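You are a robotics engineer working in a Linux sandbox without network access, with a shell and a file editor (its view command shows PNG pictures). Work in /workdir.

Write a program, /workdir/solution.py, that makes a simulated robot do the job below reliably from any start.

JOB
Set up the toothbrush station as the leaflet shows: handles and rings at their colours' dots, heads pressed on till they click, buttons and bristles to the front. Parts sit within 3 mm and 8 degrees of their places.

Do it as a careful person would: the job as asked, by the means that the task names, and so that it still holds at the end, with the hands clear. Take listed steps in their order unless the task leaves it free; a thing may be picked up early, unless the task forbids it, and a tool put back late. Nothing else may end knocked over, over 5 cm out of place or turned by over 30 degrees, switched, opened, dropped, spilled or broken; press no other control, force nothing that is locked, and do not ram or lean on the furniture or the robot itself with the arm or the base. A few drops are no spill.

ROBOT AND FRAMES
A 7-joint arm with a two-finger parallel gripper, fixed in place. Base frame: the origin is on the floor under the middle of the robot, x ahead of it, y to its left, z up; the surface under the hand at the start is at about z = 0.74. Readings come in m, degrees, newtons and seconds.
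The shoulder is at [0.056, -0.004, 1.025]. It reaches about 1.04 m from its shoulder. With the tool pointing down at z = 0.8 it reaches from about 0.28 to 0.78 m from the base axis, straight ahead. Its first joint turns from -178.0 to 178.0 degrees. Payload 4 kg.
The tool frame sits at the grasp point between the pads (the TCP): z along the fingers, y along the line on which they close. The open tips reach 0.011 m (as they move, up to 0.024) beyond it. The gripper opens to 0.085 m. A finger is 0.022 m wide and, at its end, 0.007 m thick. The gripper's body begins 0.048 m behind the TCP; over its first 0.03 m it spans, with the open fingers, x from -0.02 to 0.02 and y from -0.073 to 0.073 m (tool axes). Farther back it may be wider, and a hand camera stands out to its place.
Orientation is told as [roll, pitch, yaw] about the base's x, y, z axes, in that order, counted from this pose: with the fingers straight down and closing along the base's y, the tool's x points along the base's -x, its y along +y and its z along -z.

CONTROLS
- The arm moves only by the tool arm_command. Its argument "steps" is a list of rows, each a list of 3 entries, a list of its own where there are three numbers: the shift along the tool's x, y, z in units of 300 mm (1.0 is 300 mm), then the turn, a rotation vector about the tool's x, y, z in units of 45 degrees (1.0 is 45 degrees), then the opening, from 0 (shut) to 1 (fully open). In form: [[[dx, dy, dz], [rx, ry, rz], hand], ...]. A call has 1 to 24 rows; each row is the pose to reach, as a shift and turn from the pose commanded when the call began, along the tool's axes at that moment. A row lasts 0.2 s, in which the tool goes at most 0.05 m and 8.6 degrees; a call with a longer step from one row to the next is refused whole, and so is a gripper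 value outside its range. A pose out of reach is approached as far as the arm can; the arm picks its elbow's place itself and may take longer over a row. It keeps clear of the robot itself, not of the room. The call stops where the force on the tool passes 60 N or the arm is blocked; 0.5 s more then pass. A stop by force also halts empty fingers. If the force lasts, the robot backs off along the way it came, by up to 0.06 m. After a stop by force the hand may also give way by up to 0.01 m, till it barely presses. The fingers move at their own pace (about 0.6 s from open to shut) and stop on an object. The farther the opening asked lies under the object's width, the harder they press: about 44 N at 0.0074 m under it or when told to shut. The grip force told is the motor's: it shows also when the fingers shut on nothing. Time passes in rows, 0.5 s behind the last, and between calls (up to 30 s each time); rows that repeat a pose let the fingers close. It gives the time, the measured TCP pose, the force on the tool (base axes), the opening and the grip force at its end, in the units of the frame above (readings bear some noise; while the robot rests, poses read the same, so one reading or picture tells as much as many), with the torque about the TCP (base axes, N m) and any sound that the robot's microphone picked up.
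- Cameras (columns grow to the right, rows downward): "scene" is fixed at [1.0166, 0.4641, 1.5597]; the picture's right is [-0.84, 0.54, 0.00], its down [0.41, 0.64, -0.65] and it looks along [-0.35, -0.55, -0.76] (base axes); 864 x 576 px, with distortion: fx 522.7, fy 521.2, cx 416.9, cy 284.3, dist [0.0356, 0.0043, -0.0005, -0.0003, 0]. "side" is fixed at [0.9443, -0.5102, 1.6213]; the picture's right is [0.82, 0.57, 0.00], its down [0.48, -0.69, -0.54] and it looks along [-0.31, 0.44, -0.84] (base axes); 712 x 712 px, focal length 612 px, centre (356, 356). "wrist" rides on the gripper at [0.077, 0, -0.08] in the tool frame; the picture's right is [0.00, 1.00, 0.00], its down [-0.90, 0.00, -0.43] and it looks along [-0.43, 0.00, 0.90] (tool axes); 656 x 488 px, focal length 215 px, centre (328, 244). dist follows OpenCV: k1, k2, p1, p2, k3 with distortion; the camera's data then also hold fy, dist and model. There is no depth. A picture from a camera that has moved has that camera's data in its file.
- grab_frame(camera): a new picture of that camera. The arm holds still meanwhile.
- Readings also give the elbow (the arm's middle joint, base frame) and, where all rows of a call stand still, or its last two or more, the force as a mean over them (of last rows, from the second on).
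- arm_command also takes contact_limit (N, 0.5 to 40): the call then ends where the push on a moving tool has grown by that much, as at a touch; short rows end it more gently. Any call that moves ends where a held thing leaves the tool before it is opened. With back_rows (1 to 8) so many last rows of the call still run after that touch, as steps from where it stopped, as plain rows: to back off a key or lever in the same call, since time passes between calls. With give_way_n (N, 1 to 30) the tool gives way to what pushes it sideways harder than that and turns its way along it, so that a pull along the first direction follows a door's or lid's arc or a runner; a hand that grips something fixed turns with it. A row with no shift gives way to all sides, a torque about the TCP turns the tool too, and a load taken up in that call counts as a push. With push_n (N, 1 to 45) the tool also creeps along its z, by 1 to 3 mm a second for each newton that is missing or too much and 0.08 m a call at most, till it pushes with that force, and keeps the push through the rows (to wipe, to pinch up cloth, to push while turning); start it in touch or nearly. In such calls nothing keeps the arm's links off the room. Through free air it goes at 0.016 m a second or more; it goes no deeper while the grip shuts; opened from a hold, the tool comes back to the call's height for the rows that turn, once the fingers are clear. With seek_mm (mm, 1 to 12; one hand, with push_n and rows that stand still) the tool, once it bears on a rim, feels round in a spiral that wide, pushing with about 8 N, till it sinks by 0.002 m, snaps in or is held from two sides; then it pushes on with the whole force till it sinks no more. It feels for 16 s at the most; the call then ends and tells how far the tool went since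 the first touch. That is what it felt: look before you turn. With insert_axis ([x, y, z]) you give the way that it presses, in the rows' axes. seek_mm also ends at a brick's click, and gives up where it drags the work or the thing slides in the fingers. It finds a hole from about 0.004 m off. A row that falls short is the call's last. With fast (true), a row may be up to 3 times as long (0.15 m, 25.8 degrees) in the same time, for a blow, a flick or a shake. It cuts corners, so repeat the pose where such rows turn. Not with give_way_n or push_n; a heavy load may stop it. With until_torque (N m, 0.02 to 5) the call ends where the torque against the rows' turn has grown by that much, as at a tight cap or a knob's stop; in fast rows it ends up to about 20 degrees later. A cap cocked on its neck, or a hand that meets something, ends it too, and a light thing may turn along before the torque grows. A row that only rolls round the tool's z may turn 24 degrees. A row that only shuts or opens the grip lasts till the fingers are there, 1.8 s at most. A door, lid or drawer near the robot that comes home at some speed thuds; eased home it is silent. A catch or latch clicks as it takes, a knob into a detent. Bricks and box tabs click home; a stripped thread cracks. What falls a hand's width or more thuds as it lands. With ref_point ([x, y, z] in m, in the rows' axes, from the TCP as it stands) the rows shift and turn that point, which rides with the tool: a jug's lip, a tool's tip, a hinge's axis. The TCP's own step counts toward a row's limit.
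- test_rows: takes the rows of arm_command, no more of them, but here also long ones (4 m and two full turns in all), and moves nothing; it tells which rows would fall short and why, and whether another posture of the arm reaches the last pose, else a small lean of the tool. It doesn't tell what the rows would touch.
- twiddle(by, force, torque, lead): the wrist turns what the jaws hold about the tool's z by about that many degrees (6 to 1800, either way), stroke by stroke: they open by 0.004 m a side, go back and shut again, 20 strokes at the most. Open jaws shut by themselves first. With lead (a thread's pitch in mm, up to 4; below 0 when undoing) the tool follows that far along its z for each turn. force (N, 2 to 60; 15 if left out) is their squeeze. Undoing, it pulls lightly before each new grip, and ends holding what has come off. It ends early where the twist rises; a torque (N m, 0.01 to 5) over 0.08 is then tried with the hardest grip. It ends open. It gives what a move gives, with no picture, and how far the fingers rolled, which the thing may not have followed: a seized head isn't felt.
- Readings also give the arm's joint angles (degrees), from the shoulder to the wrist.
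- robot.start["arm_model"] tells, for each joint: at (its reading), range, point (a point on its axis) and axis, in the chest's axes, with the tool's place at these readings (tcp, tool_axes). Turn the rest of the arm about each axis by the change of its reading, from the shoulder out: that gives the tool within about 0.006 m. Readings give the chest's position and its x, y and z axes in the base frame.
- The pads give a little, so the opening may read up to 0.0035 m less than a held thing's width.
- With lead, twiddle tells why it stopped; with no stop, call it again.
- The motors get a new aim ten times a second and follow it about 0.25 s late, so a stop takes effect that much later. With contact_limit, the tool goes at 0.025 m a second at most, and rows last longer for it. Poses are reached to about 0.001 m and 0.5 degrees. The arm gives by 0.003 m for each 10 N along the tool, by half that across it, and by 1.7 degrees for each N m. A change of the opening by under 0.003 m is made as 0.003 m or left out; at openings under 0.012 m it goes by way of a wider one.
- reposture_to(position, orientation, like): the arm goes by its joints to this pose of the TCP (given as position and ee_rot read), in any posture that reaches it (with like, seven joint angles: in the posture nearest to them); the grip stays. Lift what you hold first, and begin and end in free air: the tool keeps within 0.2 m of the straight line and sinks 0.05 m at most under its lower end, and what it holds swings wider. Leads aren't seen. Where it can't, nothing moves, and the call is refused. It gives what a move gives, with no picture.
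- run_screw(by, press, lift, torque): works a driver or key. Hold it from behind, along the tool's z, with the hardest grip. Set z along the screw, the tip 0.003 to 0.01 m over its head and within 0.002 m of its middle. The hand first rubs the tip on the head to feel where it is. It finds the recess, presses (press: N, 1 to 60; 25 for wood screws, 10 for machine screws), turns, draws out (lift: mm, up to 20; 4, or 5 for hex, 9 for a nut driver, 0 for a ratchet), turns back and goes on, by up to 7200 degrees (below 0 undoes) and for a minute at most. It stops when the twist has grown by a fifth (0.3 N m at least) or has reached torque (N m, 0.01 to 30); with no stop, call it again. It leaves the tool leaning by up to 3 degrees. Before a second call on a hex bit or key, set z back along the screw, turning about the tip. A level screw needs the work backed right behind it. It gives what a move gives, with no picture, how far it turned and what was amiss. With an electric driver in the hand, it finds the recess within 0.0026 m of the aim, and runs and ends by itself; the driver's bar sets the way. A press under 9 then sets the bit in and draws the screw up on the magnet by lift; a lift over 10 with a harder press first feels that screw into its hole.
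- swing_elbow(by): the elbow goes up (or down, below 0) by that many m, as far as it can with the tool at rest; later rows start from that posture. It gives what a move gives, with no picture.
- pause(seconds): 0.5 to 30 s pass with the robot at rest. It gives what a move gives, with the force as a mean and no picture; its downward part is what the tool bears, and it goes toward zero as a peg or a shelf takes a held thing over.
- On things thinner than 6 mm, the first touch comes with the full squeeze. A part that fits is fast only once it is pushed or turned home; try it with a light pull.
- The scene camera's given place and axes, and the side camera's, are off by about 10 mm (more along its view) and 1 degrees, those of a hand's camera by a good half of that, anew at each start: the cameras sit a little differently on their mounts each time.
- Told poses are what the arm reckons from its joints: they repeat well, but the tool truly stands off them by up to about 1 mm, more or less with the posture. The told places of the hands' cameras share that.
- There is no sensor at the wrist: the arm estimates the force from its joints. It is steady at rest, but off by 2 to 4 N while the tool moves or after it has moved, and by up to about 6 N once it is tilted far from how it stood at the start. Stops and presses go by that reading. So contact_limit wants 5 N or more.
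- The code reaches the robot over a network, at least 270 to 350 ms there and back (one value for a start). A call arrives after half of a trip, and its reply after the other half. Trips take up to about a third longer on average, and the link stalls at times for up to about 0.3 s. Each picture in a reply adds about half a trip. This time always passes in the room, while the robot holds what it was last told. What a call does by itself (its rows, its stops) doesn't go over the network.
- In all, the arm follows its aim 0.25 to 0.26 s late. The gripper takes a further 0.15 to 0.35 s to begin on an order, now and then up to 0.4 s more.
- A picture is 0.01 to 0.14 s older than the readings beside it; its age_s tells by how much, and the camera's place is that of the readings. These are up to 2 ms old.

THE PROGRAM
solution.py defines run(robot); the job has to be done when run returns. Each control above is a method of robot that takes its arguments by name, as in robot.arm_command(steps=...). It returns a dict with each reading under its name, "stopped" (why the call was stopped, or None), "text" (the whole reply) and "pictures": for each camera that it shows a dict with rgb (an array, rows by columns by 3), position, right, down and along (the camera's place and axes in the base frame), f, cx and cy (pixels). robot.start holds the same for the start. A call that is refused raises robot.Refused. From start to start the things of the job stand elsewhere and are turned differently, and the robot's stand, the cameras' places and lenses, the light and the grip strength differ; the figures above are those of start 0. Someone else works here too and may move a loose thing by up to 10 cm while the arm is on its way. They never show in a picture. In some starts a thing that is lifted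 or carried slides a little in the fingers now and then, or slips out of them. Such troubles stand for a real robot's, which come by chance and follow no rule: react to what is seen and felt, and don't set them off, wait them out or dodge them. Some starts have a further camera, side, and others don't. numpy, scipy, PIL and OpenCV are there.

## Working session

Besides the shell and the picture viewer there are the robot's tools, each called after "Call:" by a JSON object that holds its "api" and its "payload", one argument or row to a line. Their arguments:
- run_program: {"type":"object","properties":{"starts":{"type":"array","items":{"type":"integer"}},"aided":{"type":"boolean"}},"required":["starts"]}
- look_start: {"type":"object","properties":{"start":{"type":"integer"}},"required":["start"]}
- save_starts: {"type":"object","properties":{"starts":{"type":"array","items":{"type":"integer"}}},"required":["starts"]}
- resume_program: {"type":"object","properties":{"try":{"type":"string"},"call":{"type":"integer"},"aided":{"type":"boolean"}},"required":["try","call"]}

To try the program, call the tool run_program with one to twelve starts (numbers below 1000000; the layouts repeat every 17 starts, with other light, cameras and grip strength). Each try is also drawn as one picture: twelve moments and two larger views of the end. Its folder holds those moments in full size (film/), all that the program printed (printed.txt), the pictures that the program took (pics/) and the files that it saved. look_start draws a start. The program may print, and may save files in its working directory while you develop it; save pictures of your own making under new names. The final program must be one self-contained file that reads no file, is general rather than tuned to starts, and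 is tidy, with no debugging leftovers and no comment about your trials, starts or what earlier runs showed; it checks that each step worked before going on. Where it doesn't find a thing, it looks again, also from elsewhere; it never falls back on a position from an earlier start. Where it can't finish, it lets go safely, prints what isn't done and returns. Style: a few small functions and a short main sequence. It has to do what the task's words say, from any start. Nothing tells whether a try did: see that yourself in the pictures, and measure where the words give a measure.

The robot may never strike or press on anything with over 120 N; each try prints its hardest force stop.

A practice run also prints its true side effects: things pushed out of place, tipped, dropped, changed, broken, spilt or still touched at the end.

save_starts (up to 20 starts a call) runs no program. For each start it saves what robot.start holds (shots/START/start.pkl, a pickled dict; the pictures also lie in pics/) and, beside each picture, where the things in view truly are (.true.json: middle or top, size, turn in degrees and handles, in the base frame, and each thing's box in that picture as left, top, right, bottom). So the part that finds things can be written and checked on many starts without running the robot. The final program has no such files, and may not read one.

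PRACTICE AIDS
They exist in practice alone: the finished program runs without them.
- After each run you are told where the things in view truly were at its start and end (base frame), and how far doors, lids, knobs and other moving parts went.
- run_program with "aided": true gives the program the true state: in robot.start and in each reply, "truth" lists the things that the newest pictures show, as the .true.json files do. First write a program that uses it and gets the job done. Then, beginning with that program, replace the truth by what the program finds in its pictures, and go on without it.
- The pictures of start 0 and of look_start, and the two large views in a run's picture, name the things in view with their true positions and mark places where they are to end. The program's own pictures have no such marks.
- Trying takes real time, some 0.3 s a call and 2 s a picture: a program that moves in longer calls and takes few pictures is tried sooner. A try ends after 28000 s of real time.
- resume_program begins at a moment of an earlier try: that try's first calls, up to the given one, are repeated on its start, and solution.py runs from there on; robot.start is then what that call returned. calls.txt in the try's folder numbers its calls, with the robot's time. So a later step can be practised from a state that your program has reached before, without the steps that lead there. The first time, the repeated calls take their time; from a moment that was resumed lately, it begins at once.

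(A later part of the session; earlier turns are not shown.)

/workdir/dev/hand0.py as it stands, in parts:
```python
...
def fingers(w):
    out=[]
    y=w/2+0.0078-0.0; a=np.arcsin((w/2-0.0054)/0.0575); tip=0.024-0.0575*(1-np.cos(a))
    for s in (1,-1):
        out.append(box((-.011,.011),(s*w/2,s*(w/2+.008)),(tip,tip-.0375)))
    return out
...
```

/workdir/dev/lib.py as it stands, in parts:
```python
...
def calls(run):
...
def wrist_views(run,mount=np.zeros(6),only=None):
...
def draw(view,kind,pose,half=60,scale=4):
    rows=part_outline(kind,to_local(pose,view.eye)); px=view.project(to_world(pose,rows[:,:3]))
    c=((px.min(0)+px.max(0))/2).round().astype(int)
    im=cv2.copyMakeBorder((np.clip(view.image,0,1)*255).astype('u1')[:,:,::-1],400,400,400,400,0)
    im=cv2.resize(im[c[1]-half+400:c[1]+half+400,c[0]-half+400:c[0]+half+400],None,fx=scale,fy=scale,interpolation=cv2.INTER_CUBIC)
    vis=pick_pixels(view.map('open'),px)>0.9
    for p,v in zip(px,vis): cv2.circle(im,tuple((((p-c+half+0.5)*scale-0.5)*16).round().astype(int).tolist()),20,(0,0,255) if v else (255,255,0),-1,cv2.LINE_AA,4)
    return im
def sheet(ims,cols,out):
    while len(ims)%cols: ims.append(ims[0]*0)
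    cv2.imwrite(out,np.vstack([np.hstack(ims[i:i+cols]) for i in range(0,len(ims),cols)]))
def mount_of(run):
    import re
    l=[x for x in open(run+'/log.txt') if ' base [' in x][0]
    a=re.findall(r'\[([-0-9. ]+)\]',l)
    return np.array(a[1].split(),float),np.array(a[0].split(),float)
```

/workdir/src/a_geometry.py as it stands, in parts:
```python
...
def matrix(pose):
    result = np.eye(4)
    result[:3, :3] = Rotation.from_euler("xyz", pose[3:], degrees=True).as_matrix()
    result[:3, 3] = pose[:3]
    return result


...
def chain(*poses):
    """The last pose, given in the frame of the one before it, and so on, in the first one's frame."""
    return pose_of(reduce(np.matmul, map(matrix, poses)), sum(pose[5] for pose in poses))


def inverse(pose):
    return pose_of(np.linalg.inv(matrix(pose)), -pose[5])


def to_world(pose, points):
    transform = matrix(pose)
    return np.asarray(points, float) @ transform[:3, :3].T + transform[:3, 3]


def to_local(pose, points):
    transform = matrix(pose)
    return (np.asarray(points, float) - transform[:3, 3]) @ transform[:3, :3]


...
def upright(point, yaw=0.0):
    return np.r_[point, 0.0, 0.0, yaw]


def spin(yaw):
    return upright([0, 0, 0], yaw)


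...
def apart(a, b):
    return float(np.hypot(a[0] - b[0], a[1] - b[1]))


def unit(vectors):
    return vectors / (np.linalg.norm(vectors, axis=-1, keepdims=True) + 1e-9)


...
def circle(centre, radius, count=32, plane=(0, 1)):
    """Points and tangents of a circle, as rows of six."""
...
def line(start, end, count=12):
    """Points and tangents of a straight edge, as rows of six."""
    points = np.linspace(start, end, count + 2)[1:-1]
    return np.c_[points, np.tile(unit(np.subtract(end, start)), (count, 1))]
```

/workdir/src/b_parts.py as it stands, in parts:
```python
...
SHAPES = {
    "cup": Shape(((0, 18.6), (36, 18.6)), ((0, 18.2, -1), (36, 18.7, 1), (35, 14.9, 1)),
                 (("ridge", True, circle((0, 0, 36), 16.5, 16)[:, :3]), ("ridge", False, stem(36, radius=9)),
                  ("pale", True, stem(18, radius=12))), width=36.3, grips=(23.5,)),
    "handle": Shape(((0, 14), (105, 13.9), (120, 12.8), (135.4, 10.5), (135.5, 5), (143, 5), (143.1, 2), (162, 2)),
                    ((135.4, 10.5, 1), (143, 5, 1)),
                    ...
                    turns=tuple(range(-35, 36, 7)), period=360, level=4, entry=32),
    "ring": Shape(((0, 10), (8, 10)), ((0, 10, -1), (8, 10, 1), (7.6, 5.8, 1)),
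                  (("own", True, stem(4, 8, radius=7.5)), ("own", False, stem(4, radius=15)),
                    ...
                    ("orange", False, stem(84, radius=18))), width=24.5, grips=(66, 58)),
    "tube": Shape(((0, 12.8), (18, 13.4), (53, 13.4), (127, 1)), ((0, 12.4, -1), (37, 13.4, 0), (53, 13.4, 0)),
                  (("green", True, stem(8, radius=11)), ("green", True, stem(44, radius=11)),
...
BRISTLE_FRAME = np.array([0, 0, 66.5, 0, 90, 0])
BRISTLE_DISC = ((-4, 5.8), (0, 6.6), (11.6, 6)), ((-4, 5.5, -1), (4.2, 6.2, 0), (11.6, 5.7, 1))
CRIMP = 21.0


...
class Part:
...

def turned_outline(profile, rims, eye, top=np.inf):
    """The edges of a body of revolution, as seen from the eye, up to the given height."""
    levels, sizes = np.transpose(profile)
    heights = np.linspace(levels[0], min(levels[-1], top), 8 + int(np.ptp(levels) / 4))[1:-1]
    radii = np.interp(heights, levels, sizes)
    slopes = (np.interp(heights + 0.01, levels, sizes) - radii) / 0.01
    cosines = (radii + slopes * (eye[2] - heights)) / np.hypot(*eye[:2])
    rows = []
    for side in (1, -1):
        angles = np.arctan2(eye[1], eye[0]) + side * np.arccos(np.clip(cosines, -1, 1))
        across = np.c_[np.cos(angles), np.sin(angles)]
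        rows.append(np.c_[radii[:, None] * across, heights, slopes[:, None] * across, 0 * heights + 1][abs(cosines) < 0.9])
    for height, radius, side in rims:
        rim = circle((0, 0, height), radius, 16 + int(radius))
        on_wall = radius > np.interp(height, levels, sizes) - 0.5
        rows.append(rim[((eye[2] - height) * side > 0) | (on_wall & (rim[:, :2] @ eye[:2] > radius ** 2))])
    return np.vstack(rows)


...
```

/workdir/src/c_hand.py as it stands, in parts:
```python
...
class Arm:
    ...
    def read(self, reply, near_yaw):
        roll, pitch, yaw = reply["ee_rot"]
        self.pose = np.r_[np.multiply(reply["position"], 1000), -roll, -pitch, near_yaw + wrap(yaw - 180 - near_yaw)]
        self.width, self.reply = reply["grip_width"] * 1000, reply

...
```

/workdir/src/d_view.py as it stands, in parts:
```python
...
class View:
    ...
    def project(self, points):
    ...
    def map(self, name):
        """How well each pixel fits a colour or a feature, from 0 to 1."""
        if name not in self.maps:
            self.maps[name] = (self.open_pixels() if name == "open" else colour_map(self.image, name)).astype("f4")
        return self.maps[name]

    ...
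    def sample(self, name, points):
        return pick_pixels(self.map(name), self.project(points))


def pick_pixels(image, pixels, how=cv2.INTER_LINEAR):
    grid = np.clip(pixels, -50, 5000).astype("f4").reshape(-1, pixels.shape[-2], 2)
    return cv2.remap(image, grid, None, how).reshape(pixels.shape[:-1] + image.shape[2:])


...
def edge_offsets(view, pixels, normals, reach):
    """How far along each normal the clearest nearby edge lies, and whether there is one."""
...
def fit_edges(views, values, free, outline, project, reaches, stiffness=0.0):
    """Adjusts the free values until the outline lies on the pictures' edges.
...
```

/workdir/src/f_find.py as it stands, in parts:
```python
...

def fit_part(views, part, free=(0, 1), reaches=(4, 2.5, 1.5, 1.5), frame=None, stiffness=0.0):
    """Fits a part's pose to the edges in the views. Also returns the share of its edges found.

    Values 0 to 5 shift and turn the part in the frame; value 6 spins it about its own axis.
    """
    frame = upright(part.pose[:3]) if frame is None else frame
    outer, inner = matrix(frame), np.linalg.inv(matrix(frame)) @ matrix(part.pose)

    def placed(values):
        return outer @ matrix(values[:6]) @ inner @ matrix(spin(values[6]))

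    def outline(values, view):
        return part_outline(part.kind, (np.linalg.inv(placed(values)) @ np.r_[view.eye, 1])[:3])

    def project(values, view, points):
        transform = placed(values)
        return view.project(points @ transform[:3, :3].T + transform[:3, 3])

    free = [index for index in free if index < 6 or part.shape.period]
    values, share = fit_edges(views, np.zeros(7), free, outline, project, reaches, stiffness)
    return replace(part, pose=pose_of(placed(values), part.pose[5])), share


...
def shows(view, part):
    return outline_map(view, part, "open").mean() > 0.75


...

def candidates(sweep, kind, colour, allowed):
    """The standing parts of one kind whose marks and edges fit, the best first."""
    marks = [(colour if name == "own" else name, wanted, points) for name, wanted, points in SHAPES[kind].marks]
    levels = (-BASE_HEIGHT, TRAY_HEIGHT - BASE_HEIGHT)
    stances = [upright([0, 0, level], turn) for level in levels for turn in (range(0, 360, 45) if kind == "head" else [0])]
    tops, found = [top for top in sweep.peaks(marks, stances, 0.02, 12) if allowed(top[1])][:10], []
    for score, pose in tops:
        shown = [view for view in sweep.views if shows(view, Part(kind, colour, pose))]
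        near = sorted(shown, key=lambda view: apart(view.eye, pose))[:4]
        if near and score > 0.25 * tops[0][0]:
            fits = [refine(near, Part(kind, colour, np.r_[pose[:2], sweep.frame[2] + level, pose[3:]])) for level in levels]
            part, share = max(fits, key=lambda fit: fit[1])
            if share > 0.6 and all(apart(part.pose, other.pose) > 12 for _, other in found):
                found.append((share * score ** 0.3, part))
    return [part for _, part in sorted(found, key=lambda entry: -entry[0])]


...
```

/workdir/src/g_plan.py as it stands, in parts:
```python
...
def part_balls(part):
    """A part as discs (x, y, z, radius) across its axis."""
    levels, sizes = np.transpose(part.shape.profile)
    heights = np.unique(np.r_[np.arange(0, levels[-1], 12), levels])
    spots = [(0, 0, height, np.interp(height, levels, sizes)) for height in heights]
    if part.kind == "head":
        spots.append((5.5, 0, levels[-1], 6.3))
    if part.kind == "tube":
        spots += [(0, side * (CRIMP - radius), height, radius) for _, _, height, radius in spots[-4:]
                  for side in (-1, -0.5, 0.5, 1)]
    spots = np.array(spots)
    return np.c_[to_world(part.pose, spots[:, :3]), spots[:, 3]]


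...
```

View /workdir/v/a.png

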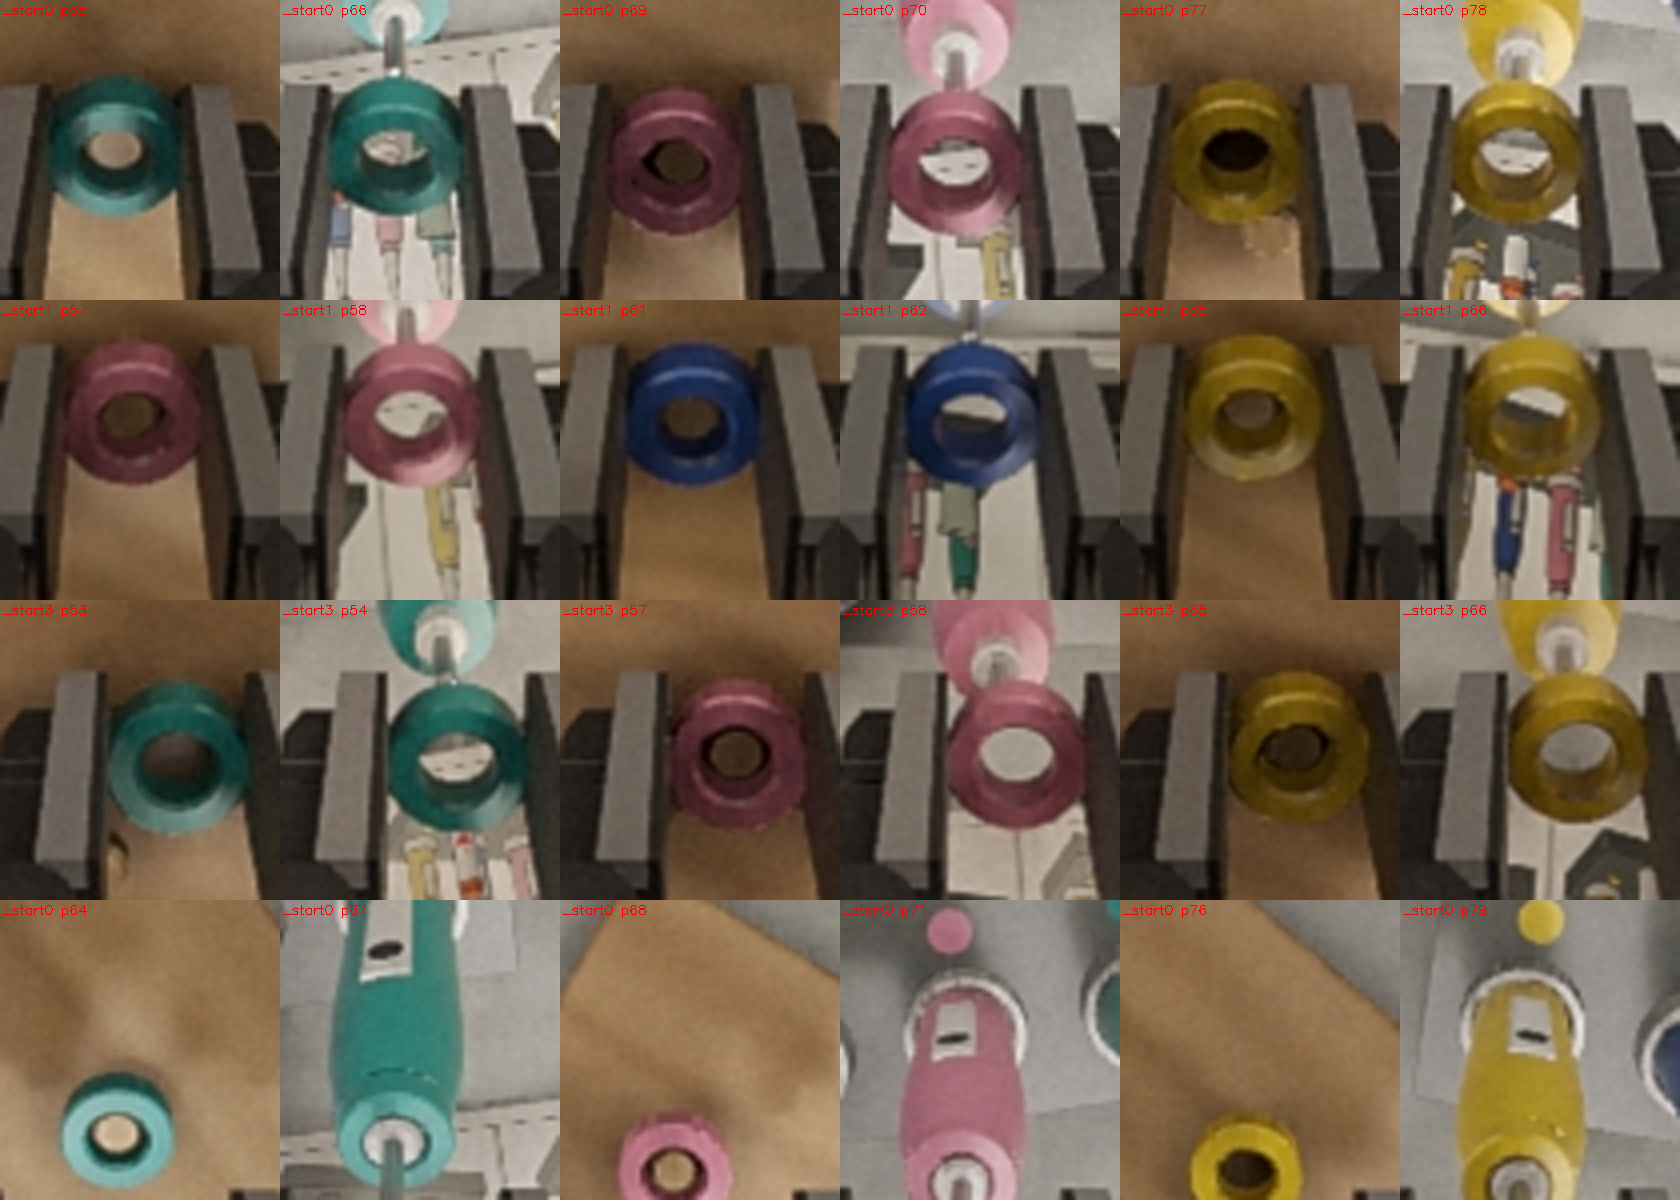

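```bash
cd /workdir && python3 - <<'E'
p='src/b_parts.py'; s=open(p).read()
a=s.index('def turned_outline')
s=s[:a]+'''def section(profile, heights):
    """A body's radii along x and y at the heights."""
    levels, radii = [row[0] for row in profile], np.array([(row[1], row[-1]) for row in profile])
    return np.stack([np.interp(heights, levels, column) for column in radii.T], -1)


def body_outline(profile, rims, eye, top=np.inf):
    """The edges of a round or oval body, as seen from the eye, up to the given height."""
    def surface(heights, angles):
        """Points, tangents along and round the body, and how far the wall there faces the eye."""
        spoke = np.stack([np.cos(angles), np.sin(angles)], -1)
        radii, ones = section(profile, heights), np.ones(np.broadcast(heights, angles).shape)
        points = np.dstack([radii * spoke, heights * ones])
        along = np.dstack([(section(profile, heights + 0.01) - radii) / 0.01 * spoke, ones])
        around = unit(np.dstack([radii * spoke[..., ::-1] * [-1, 1], 0 * ones]))
        return points, along, around, (unit(np.cross(around, along)) * unit(eye - points)).sum(-1)

    low, high = profile[0][0], min(profile[-1][0], top)
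    points, along, _, facing = surface(np.linspace(low, high, 8 + int((high - low) / 4))[1:-1, None], CIRCLE[None])
    grazed = (facing * np.roll(facing, 1, 1) < 0) & (facing.max(1, keepdims=True) > 0.05)
    rows = [np.c_[points[grazed], along[grazed]]]
    for height, radius, side in rims:
        points, _, around, facing = (value[0] for value in surface(np.array([[height]]), CIRCLE[None, ::4]))
        scale = np.r_[[radius / section(profile, height)[0]] * 2, 1]
        shown = ((eye[2] - height) * side > 0) | ((scale[0] > 0.9) & (facing > 0))
        rows.append(np.c_[points * scale, around][shown])
    return np.vstack(rows)


def part_outline(kind, eye):
    """A part's visible edges in its own frame, as rows of points and tangents."""
    shape = SHAPES[kind]
    rows = [body_outline(shape.profile, shape.rims, eye, {"head": 56, "tube": 115}.get(kind, np.inf))]
    if kind == "handle" and eye[0] > 0.5 * np.hypot(*eye[:2]):
        rows += [line((13.5, y, 47), (13.5, y, 102)) for y in (-5.5, 5.5)] + [circle((15.1, 0, 94.8), 3.7, 12, (1, 2))]
    if kind == "head":
        disc = body_outline(*BRISTLE_DISC, to_local(BRISTLE_FRAME, eye))
        rows.append(np.c_[to_world(BRISTLE_FRAME, disc[:, :3]), disc[:, 3:] @ matrix(BRISTLE_FRAME)[:3, :3].T])
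    if kind == "tube":
        height, thick, wide = shape.profile[-1]
        rows.append(line((-thick * np.sign(eye[0]), -wide, height), (-thick * np.sign(eye[0]), wide, height), 20))
    return np.vstack(rows)


'''
s=s.replace("CRIMP = 21.0\n","CIRCLE = np.linspace(0, 2 * np.pi, 128, endpoint=False)\n")
s=s.replace("((0, 12.8), (18, 13.4), (53, 13.4), (127, 1)), ((0, 12.4, -1), (37, 13.4, 0), (53, 13.4, 0))","((0, 13), (18, 13), (53, 12.5, 14.5), (90, 8.5, 18), (121, 1, 21), (127, 1, 21)), ((0, 12.6, -1), (18, 13, 0), (37, 12.7, 0), (53, 12.5, 0))")
open(p,'w').write(s)
E
cat > dev/tune.py <<'E'
from lib import *
import re
def groups_of(run,kind):
    """survey+take views with the part's pose"""
    m,b=mount_of(run); L=open(run+'/log.txt').read().split('\n')
    parts=[]
    for l in L:
        mm=re.match(r'   (?:(\w+) )?(\w+) \[(.*)\]',l)
        if mm and mm.group(2)==kind: parts.append(Part(kind,mm.group(1) or '',np.array(mm.group(3).split(),float)))
        if ' plan ' in l: break
    takes=[int(re.match(r'c\d+ p(\d+)',l).group(1)) for l in L if re.match(r'c\d+ p\d+ take (\w+ )?'+kind,l)]
    ids=[i-1 for i in list(range(9,20))+takes]
    V=wrist_views(run,m,only=ids); V=[V[i] for i in ids]
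    out=[]
    for p in parts:
        vs=[v for v in V[:11] if shows(v,p) and apart(v.eye,p.pose)<210]+[v for v in V[11:] if apart(to_world(v.hand,[0,0,-50]),p.pose)<20]
        out.append([vs,p])
    return out
def tune(groups,setter,params,names,rounds=4,free=(0,1,6),kind=None):
    params=np.array(params,float)
    for r in range(rounds):
        setter(params); sh=[]
        for g in groups:
            g[1],s=fit_part(g[0],g[1],free,(2.5,1.5,1.5)); sh.append(s)
        A=[];B=[]
        for vs,p in groups:
            for v in vs:
                eye=to_local(p.pose,v.eye); setter(params)
                rows=part_outline(p.kind,eye); px=v.project(to_world(p.pose,rows[:,:3]))
                t=unit(v.project(to_world(p.pose,rows[:,:3]+0.05*rows[:,3:]))-px); n=t[:,::-1]*[1,-1]
                off,clear=edge_offsets(v,px,n,2.0); ok=clear&(pick_pixels(v.map('open'),px)>0.9)
                J=[]
                for k in range(len(params)):
                    setter(params+1e-4*np.eye(len(params))[k]); r2=part_outline(p.kind,eye)
                    J.append(((v.project(to_world(p.pose,r2[:,:3]))-px)*n).sum(1)/1e-4 if len(r2)==len(rows) else np.zeros(len(rows)))
                J=np.clip(np.array(J).T,-5,5); A.append(J[ok]);B.append(off[ok])
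        A=np.vstack(A);B=np.concatenate(B);st=np.zeros(len(params))
        for sc in (2,1,.7,.5,.5):
            W=A.T/(1+((B-A@st)/sc)**2)**2; st=np.linalg.solve(W@A+2*np.eye(len(st)),W@B)
        params+=st
        print(round(np.mean(sh),3),' '.join(f'{n}={x:.2f}' for n,x in zip(names.split(),params)))
    setter(params); return params
E
cd dev && python3 - <<'E'
from tune import *
G=sum([groups_of(f'../runs/010_start{s}','tube') for s in (0,1,2,3)],[])
print([len(g[0]) for g in G])
def setter(p):
    r0,rb,h1,h2,h3,b1,a1,b2,a2,b3,a3,a4,top=p
    sh=SHAPES['tube']; sh.profile=((0,r0),(20,r0),(53,b1,a1),(80,b2,a2),(103,b3,a3),(121,1,a4),(top,1,a4))
    sh.rims=((0,rb,-1),)+tuple((h,section(sh.profile,h)[0],0) for h in (h1,h2,h3))
p=tune(G,setter,[13,12.6,20,37,53,12.5,14.5,10,17,5.5,19.5,21,127],'r0 rb h1 h2 h3 b1 a1 b2 a2 b3 a3 a4 top',7)
print([g[1].pose.round(1) for g in G])
ims=[draw(v,'tube',g[1].pose,half=50,scale=3.5) for g in G[::3] for v in g[0][-5:]]
sheet(ims,5,'../v/a.png')
E
```

```text
[2, 2, 5, 4]
0.809 r0=13.19 rb=12.67 h1=20.61 h2=36.96 h3=52.54 b1=12.50 a1=15.02 b2=9.28 a2=17.49 b3=4.83 a3=19.33 a4=21.04 top=127.39
0.86 r0=13.33 rb=12.70 h1=21.08 h2=37.03 h3=52.35 b1=12.49 a1=15.03 b2=9.06 a2=17.57 b3=4.65 a3=19.36 a4=21.14 top=127.57
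0.868 r0=13.43 rb=12.71 h1=21.42 h2=37.10 h3=52.28 b1=12.48 a1=15.03 b2=9.00 a2=17.61 b3=4.62 a3=19.36 a4=21.19 top=127.61
0.865 r0=13.50 rb=12.70 h1=21.64 h2=37.16 h3=52.26 b1=12.47 a1=15.03 b2=9.00 a2=17.62 b3=4.61 a3=19.35 a4=21.24 top=127.64
0.868 r0=13.54 rb=12.70 h1=21.80 h2=37.22 h3=52.26 b1=12.47 a1=15.03 b2=9.00 a2=17.63 b3=4.60 a3=19.35 a4=21.26 top=127.65
0.866 r0=13.57 rb=12.69 h1=21.91 h2=37.26 h3=52.26 b1=12.47 a1=15.03 b2=9.00 a2=17.63 b3=4.60 a3=19.34 a4=21.28 top=127.65
0.87 r0=13.59 rb=12.69 h1=21.98 h2=37.30 h3=52.27 b1=12.47 a1=15.03 b2=9.00 a2=17.63 b3=4.59 a3=19.34 a4=21.30 top=127.66
[array([561.6, 173.9, 748.4,   0. ,   0. ,  36.9]), array([470.7, 276. , 748. ,   0. ,   0. , 115.6]), array([584.6, 252. , 747.7,   0. ,   0. , 177.3]), array([575.1, 386. , 748.7,   0. ,   0. , 164.5])]
```

View /workdir/v/a.png

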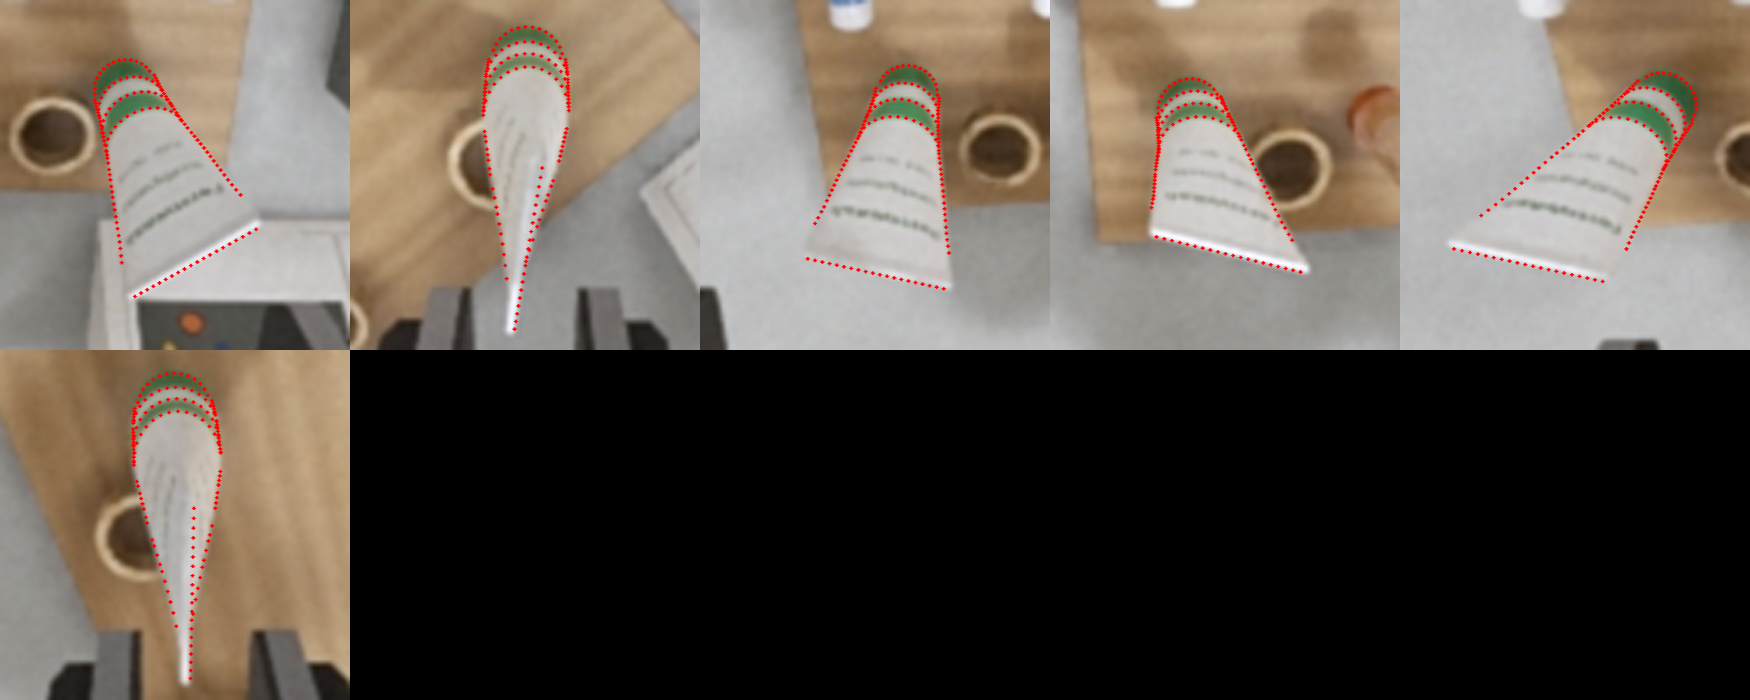

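```bash
cd /workdir && python3 - <<'E'
p='src/b_parts.py'; s=open(p).read()
s=s.replace('''((0, 13), (18, 13), (53, 12.5, 14.5), (90, 8.5, 18), (121, 1, 21), (127, 1, 21)), ((0, 12.6, -1), (18, 13, 0), (37, 12.7, 0), (53, 12.5, 0)),
''','''((0, 13.4), (20, 13.5), (53, 12.5, 15), (80, 9, 17.6), (103, 4.6, 19.4), (121, 1, 21.2), (127.6, 1, 21.2)),
                  ((0, 12.7, -1), (22, 13.4, 0), (37.3, 13, 0), (52.3, 12.5, 0)),
''')
s=s.replace('''    if kind == "tube":
        height, thick''','''    if kind == "ring":
        bore = circle((0, 0, BORE[0]), BORE[1], 24)
        rows.append(bore[np.hypot(*(bore[:, :2] + (eye[:2] - bore[:, :2]) * 6 / eye[2]).T) < BORE[1]])
    if kind == "tube":
        height, thick''')
s=s.replace("CIRCLE = np","BORE = [0.5, 5.5]\nCIRCLE = np")
open(p,'w').write(s)
p='src/g_plan.py'; s=open(p).read()
a=s.index('    levels, sizes'); b=s.index('    return np.c_[to_world(part.pose, spots')
s=s[:a]+'''    profile = part.shape.profile
    heights = np.unique(np.r_[np.arange(0, part.shape.height, 12), [row[0] for row in profile]])
    spots = [(0, y, height, thick) for height, (thick, wide) in zip(heights, section(profile, heights))
             for y in np.unique(np.linspace(thick - wide, wide - thick, 5))]
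    spots = np.array(spots + [(5.5, 0, part.shape.height, 6.3)] * (part.kind == "head"))
'''+s[b:]
open(p,'w').write(s)
E
cat >> dev/tune.py <<'E'
def held_groups(run,kind,which=1):
    """(view, kinematic part) at the put hover (which=1) or before lifting (0)"""
    m,b=mount_of(run); L=open(run+'/log.txt').read().split('\n'); out=[]
    log=calls(run)
    for i,l in enumerate(L):
        mm=re.match(r'c\d+ p(\d+) take (?:(\w+) )?'+kind+r' \[(.*)\] (.*)',l)
        if not mm or 'gripped' not in L[i+2]: continue
        pl=[x for x in L[:i] if ' plan ' in x][-1]
        take=np.array(re.findall(r'\[([-0-9. ]+)\]',pl)[0].split(),float); d=np.array(mm.group(3).split(),float)
        err=np.array(re.findall(r'\[([-0-9. ]+)\]',L[i+2])[0].split(),float)
        cand=[]
        for x in L[:i]:
            q=re.match(r'   (?:(\w+) )?'+kind+r' \[(.*)\]',x)
            if q: cand.append(np.array(q.group(2).split(),float))
        pp=min(cand[::-1],key=lambda c:round(apart(c,take)/8))
        hand=chain(pp+d,inverse(pp),take)+err
        inh=chain(inverse(hand),pp+d)*[1,0,1,1,1,1]
        n=int(mm.group(1))+which
        v=wrist_views(run,m,only=[n])[n]
        out.append([[v],Part(kind,mm.group(2) or '',chain(v.hand,inh)),n+1])
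    return out
E
cd dev && python3 - <<'E'
from tune import *
R=[f'../runs/010_start{s}' for s in (0,1,2,3)]
G=sum([groups_of(r,'ring') for r in R],[])
H=sum([held_groups(r,'ring') for r in R],[])
H0=[h[1] for h in H]
def setter(p):
    R0,h0,R1,h1,r1,h2,r2,h3=p
    sh=SHAPES['ring']; sh.profile=((0,R0),(8,R1)); sh.rims=((h0,R0,-1),(h1,R1,1),(h2,r1,1)); BORE[:]=[h3,r2]
HH=[h[:2] for h in H]
p=tune(G+HH,setter,[10,0.5,10,7.5,5.8,7.6,5.5,0.5],'R0 h0 R1 h1 r1 h2 r2 h3',7)
for h,p0 in zip(HH,H0): print(to_local(h[0][0].hand,h[1].pose[:3]).round(1)-to_local(h[0][0].hand,p0.pose[:3]).round(1),end=' ')
ims=[draw(g[0][0],'ring',g[1].pose,half=25,scale=5) for g in HH[:12]]+[draw(g[0][-1],'ring',g[1].pose,half=25,scale=5) for g in G[:6]]
sheet(ims,6,'../v/a.png')
E
```

```text
0.799 R0=9.84 h0=0.03 R1=10.01 h1=7.76 r1=5.78 h2=7.50 r2=5.82 h3=0.44
0.795 R0=9.74 h0=-0.23 R1=10.00 h1=7.83 r1=5.76 h2=7.49 r2=5.96 h3=0.38
0.795 R0=9.71 h0=-0.27 R1=10.00 h1=7.87 r1=5.75 h2=7.51 r2=6.00 h3=0.37
0.79 R0=9.68 h0=-0.32 R1=10.00 h1=7.88 r1=5.75 h2=7.52 r2=6.02 h3=0.39
0.788 R0=9.65 h0=-0.36 R1=10.00 h1=7.89 r1=5.75 h2=7.53 r2=6.03 h3=0.41
0.784 R0=9.64 h0=-0.37 R1=10.00 h1=7.89 r1=5.74 h2=7.54 r2=6.02 h3=0.44
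0.784 R0=9.63 h0=-0.38 R1=10.00 h1=7.90 r1=5.74 h2=7.55 r2=6.02 h3=0.44
[-1.  -0.3  0. ] [-0.9 -0.   0.2] [-1.6 -0.1  0. ] [ 0.1 -0.1  0. ] [-0.5 -0.1  0. ] [-0.2 -0.1  0. ] [-0.9 -0.1  0. ] [ 0.  -0.1  0. ] [-0.3 -0.2  0. ] [-1.1 -0.4  0.2] [-1.2 -0.2  0. ] [-0.9 -0.2  0.1] [-1.4  0.1  0.2] [-0.5 -0.3  0.2] [-0.4  0.   0. ] [-0.8  0.1  0.1] 
```

View /workdir/v/a.png

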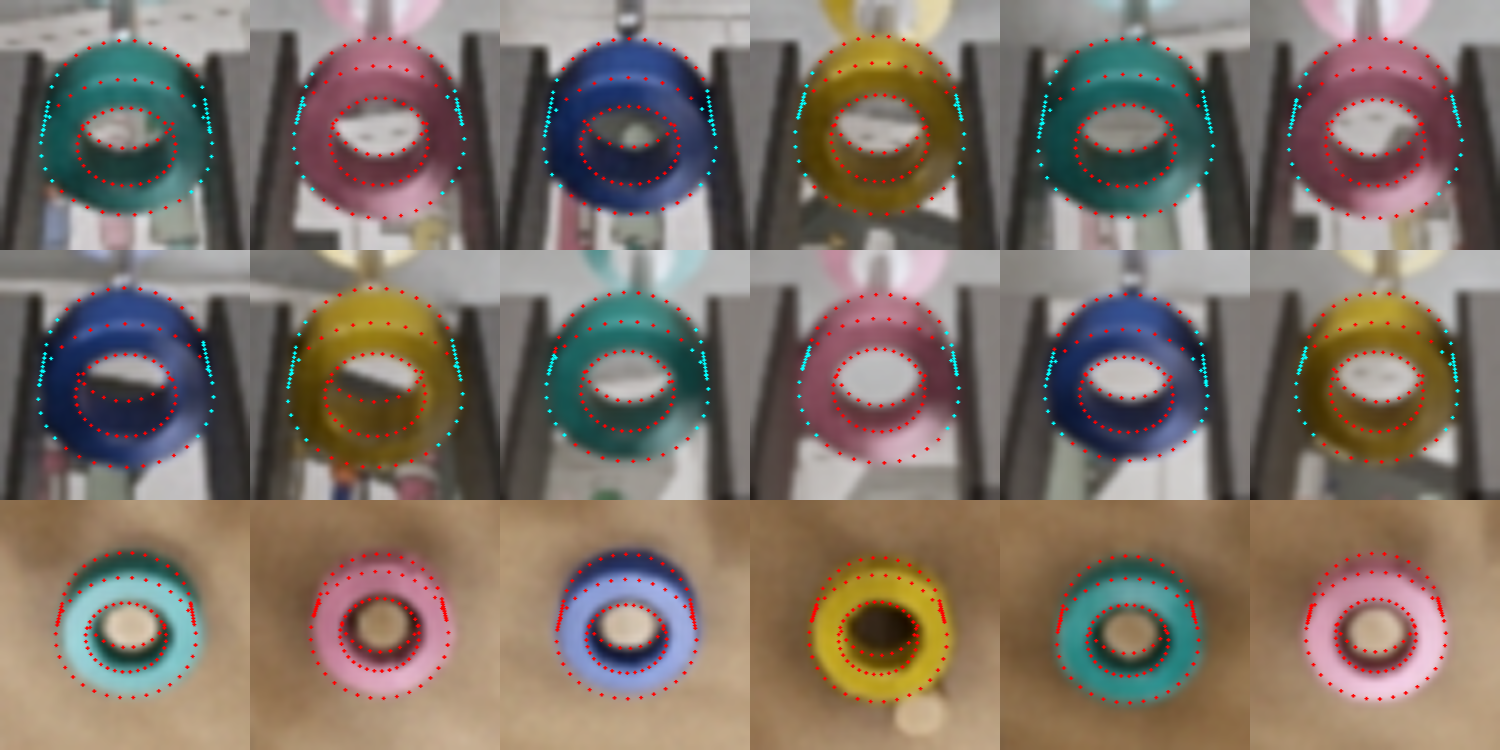

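```bash
cd /workdir && python3 - <<'E'
p='src/b_parts.py'; s=open(p).read()
s=s.replace("((0, 10, -1), (8, 10, 1), (7.6, 5.8, 1))","((0, 9.8, -1), (8, 10, 1), (7.6, 5.8, 1))")
s=s.replace("BORE = [0.5, 5.5]\n","BORE = 5.9\n").replace("circle((0, 0, BORE[0]), BORE[1], 24)","circle((0, 0, 0.4), BORE, 24)").replace("< BORE[1]]","< BORE]")
open(p,'w').write(s)
p='src/f_find.py'; s=open(p).read()
s=s.replace("frame=None, stiffness=0.0):","frame=None, start=np.zeros(7), stiffness=0.0):").replace("fit_edges(views, np.zeros(7), free","fit_edges(views, start, free")
s=s.replace('''def candidates(''','''def fit_held(view, held):
    """The pose in the hand's frame of a held part, which may have slid and turned in the fingers."""
    def slid(slide):
        return replace(held, pose=chain(view.hand, slide[:6], held.pose, spin(slide[6])))

    def size(slide):
        return np.linalg.norm(slide / [3, 3, 3, 6, 6, 6, 6])

    rolls = (0,) if held.kind in ("ring", "tube") else (0, -2.5, 2.5, -5, 5)
    spins = (0, -8, 8) if held.kind == "handle" else (0,)
    pivot = to_world(held.pose, [0, 0, held.shape.grips[0] + 12])
    slides = [np.r_[np.add([x, 0, z], pivot) - to_world([0, 0, 0, roll, pitch, 0], pivot), roll, pitch, 0, turn]
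              for x, z, roll, pitch, turn in product((0, -2.5, 2.5), (0, -3, -6), rolls, (0, -4, 4, -8, 8), spins)]
    rows = part_outline(held.kind, to_local(slid(slides[0]).pose, view.eye))[:, :3]
    slides.sort(key=lambda slide: -view.sample("edges", to_world(slid(slide).pose, rows)).mean() + 0.01 * size(slide))
    free = (0, 1, 2, 3, 4) + (6,) * (held.kind == "handle")
    fits = [fit_part([view], slid(np.zeros(7)), free, (3, 2, 1.5, 1.5, 1.5), view.hand, slide, 0.15)
            for slide in [np.zeros(7)] + slides[:6]]
    part, share = max(fits, key=lambda fit: fit[1] + 0.04 * (fit is fits[0]))
    return chain(inverse(view.hand), part.pose), share


def candidates(''')
open(p,'w').write(s)
E
cat > dev/t_held.py <<'E'
from tune import *
import time
rng=np.random.default_rng(0)
kinds=sys.argv[1].split(','); R=['../runs/'+r for r in sys.argv[2:]]
for kind in kinds:
    errs=[]
    for r in R:
        for vs,p,n in held_groups(r,kind):
            v=vs[0]; held=replace(p,pose=chain(inverse(v.hand),p.pose))
            t=time.time(); pose,s=fit_held(v,held); t=time.time()-t
            piv=[0,0,p.shape.grips[0]+12]
            d=np.r_[to_world(pose,piv)-to_world(held.pose,piv),pose[3:]-held.pose[3:]]
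            e=[]
            for k in range(4):
                ax=unit(rng.normal(size=3))*6*[0.5,1,1]; tr=unit(rng.normal(size=3)*[1,0,1]+[0,0,1])*3
                if kind in('ring','tube'): ax[0]=0
                if kind!='handle': ax[2]=0
                c=to_world(pose,piv); h2=replace(held,pose=chain(upright(c+tr),np.r_[0,0,0,ax],upright(-c),pose))
                q,s2=fit_held(v,h2); e.append(np.hypot(*to_local(pose,q[:3])[:2]))
            errs+=e
            print(kind,r[-7:],'p%d'%n,d.round(1),'foot',to_local(held.pose,pose[:3]).round(1),round(s,2),'| synth',np.round(e,1),round(t,1))
    print(kind,'synth median/90%',np.percentile(errs,[50,90]).round(2))
E
cd dev; python3 t_held.py head,ring,tube 010_start{0,1,2,3} | cut -c1-150
```

```text
head _start0 p82 [-0.2  0.2 -0.9 -0.7 -0.3 -0. ] foot [ 0.2 -0.6 -0.9] 0.75 | synth [0.6 0.3 0.3 1.2] 0.2
head _start0 p86 [-0.3  0.2 -0.7 -0.3 -0.1  0. ] foot [-0.2 -0.1 -0.7] 0.76 | synth [0.4 1.5 0.7 0.6] 0.1
head _start0 p90 [-0.2  0.3 -0.7 -0.2  0.2 -0. ] foot [-0.5  0.1 -0.7] 0.67 | synth [0.1 1.4 1.6 0.5] 0.2
head _start0 p94 [-1.  -0.2 -1.2 -0.4  0.1 -0. ] foot [-1.1 -0.6 -1.2] 0.79 | synth [5.3 0.4 2.2 1.1] 0.1
head _start1 p70 [-0.6 -0.1 -1.3  0.4 -1.2 -0. ] foot [ 0.6  0.4 -1.3] 0.68 | synth [0.1 1.7 0.9 0.3] 0.2
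head _start1 p74 [-0.4 -0.3 -0.4  1.2 -0.3 -0. ] foot [-0.2  1.  -0.4] 0.67 | synth [3.7 2.  0.2 0.4] 0.1
head _start1 p78 [-0.7 -0.8 -0.2 -3.5  0.1 -0. ] foot [-0.8 -4.5 -0.1] 0.72 | synth [0.5 0.7 0.4 0.6] 0.1
head _start2 p70 [-0.2 -0.7 -0.7  0.7 -1.   0. ] foot [ 0.8  0.1 -0.7] 0.67 | synth [0.6 1.  3.6 8.5] 0.1
head _start2 p74 [-0.2 -0.1 -0.6  0.1  0.2  0. ] foot [-0.4  0.  -0.6] 0.73 | synth [0.7 0.6 0.3 3.4] 0.2
head _start2 p78 [ 0.9  0.2 -0.7 -0.1 -3.8 -0. ] foot [ 4.9  0.2 -0.6] 0.71 | synth [0.4 0.4 6.8 0.4] 0.1
head _start2 p82 [-0.2  0.3 -0.5  0.  -0.3  0. ] foot [ 0.1  0.3 -0.5] 0.68 | synth [1.  0.6 1.9 0.3] 0.1
head _start3 p70 [-0.3 -0.2  0.2  0.4 -0.5 -0. ] foot [0.2 0.2 0.2] 0.67 | synth [0.6 0.6 1.1 1. ] 0.1
head _start3 p74 [-0.4 -0.2 -0.9  0.2  0.1 -0. ] foot [-0.5  0.  -0.9] 0.77 | synth [5.5 0.8 0.4 0.1] 0.2
head _start3 p78 [-0.6  0.2 -0.8  0.   0.   0. ] foot [-0.6  0.2 -0.8] 0.64 | synth [0.4 0.2 0.2 0.4] 0.2
head _start3 p82 [-0.3 -0.3 -0.4  0.9 -0.3  0.2] foot [ 0.1  0.6 -0.4] 0.77 | synth [0.5 0.1 0.5 0.6] 0.2
head synth median/90% [0.61 3.45]
ring _start0 p66 [-1.  -0.2 -0.1 -0.3 -0.1  0. ] foot [-0.5 -1.  -0.1] 0.67 | synth [1.7 1.8 0.1 1. ] 0.1
ring _start0 p70 [-1.  -0.3  0.7  0.4 -0.5  0.1] foot [-0.7 -0.7  0.5] 0.71 | synth [1.3 1.3 2.1 1.2] 0.1
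ring _start0 p74 [-1.6 -0.  -0.2 -0.2  0.3 -0. ] foot [-1.7 -0.4 -0.2] 0.75 | synth [1.2 0.8 0.1 0.6] 0.1
ring _start0 p78 [ 0.3  0.   0.6  0.4 -0.6  0.1] foot [0.2 0.2 0.6] 0.79 | synth [1.2 1.9 0.8 0.5] 0.1
ring _start1 p54 [-0.8 -0.1 -0.3  0.1 -0.2 -0. ] foot [-0.6 -0.3 -0.3] 0.77 | synth [1.2 0.9 0.7 0.2] 0.1
ring _start1 p58 [ 0.  -0.   0.4  0.1 -0.3  0. ] foot [ 0.1 -0.   0.4] 0.76 | synth [0.7 1.3 0.7 1.1] 0.1
ring _start1 p62 [-1.3 -0.1 -0.5  0.   0.3 -0. ] foot [-1.3 -0.3 -0.5] 0.72 | synth [0.4 0.7 0.2 0.4] 0.1
ring _start1 p66 [-0.3 -0.1 -0.2  0.2 -0.2  0. ] foot [-0.1 -0.2 -0.2] 0.63 | synth [1.1 1.2 0.6 1.5] 0.1
ring _start2 p54 [-0.3 -0.2 -0.  -0.2  0.2 -0. ] foot [-0.2 -0.4 -0.1] 0.78 | synth [1.  0.9 0.9 0.6] 0.1
ring _start2 p58 [-0.7 -0.4  0.7  0.3  0.2  0. ] foot [-0.6 -0.7  0.6] 0.88 | synth [0.1 0.2 1.3 0.2] 0.1
ring _start2 p62 [-1.2 -0.1 -0.1 -0.6  0.7  0. ] foot [-1.3 -0.4 -0.1] 0.78 | synth [1.7 0.2 0.1 0.5] 0.1
ring _start2 p66 [-0.7 -0.2  0.4 -0.1 -0.1 -0. ] foot [-0.7 -0.5  0.4] 0.64 | synth [0.9 1.2 1.  0.6] 0.1
ring _start3 p54 [-1.1  0.1  0.9 -0.2 -0.3 -0. ] foot [-1.2  0.   0.7] 0.77 | synth [0.1 0.7 0.2 0.5] 0.1
ring _start3 p58 [-0.6 -0.1  0.1 -0.5 -0.3 -0.1] foot [-0.4 -0.4 -0. ] 0.72 | synth [1.5 0.2 1.2 1.4] 0.1
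ring _start3 p62 [-0.5  0.   0.   0.1 -0.1  0. ] foot [-0.4 -0.1  0. ] 0.81 | synth [0.3 1.  1.  1.8] 0.1
ring _start3 p66 [-1.  -0.   0.2  0.7 -0.5  0.1] foot [-0.7 -0.4 -0. ] 0.79 | synth [0.3 0.7 0.5 0.5] 0.1
ring synth median/90% [0.79 1.46]
tube _start0 p102 [ 2.8 -0.5 -0.9 -1.2 -0.5  0. ] foot [ 0.5 -5.5 -0.9] 0.84 | synth [1.8 0.1 0.1 0.4] 0.1
tube _start2 p90 [ 1.8 -0.9 -0.2 -1.8 -0.4  0. ] foot [-0.1 -5.7 -0.2] 0.8 | synth [0.3 1.2 0.4 1.2] 0.1
tube _start3 p90 [ 2.   0.1 -0.6 -1.4 -0.5  0. ] foot [ 1.2 -5.  -0.5] 0.86 | synth [0.1 0.2 0.8 0.2] 0.1
tube synth median/90% [0.35 1.21]
```

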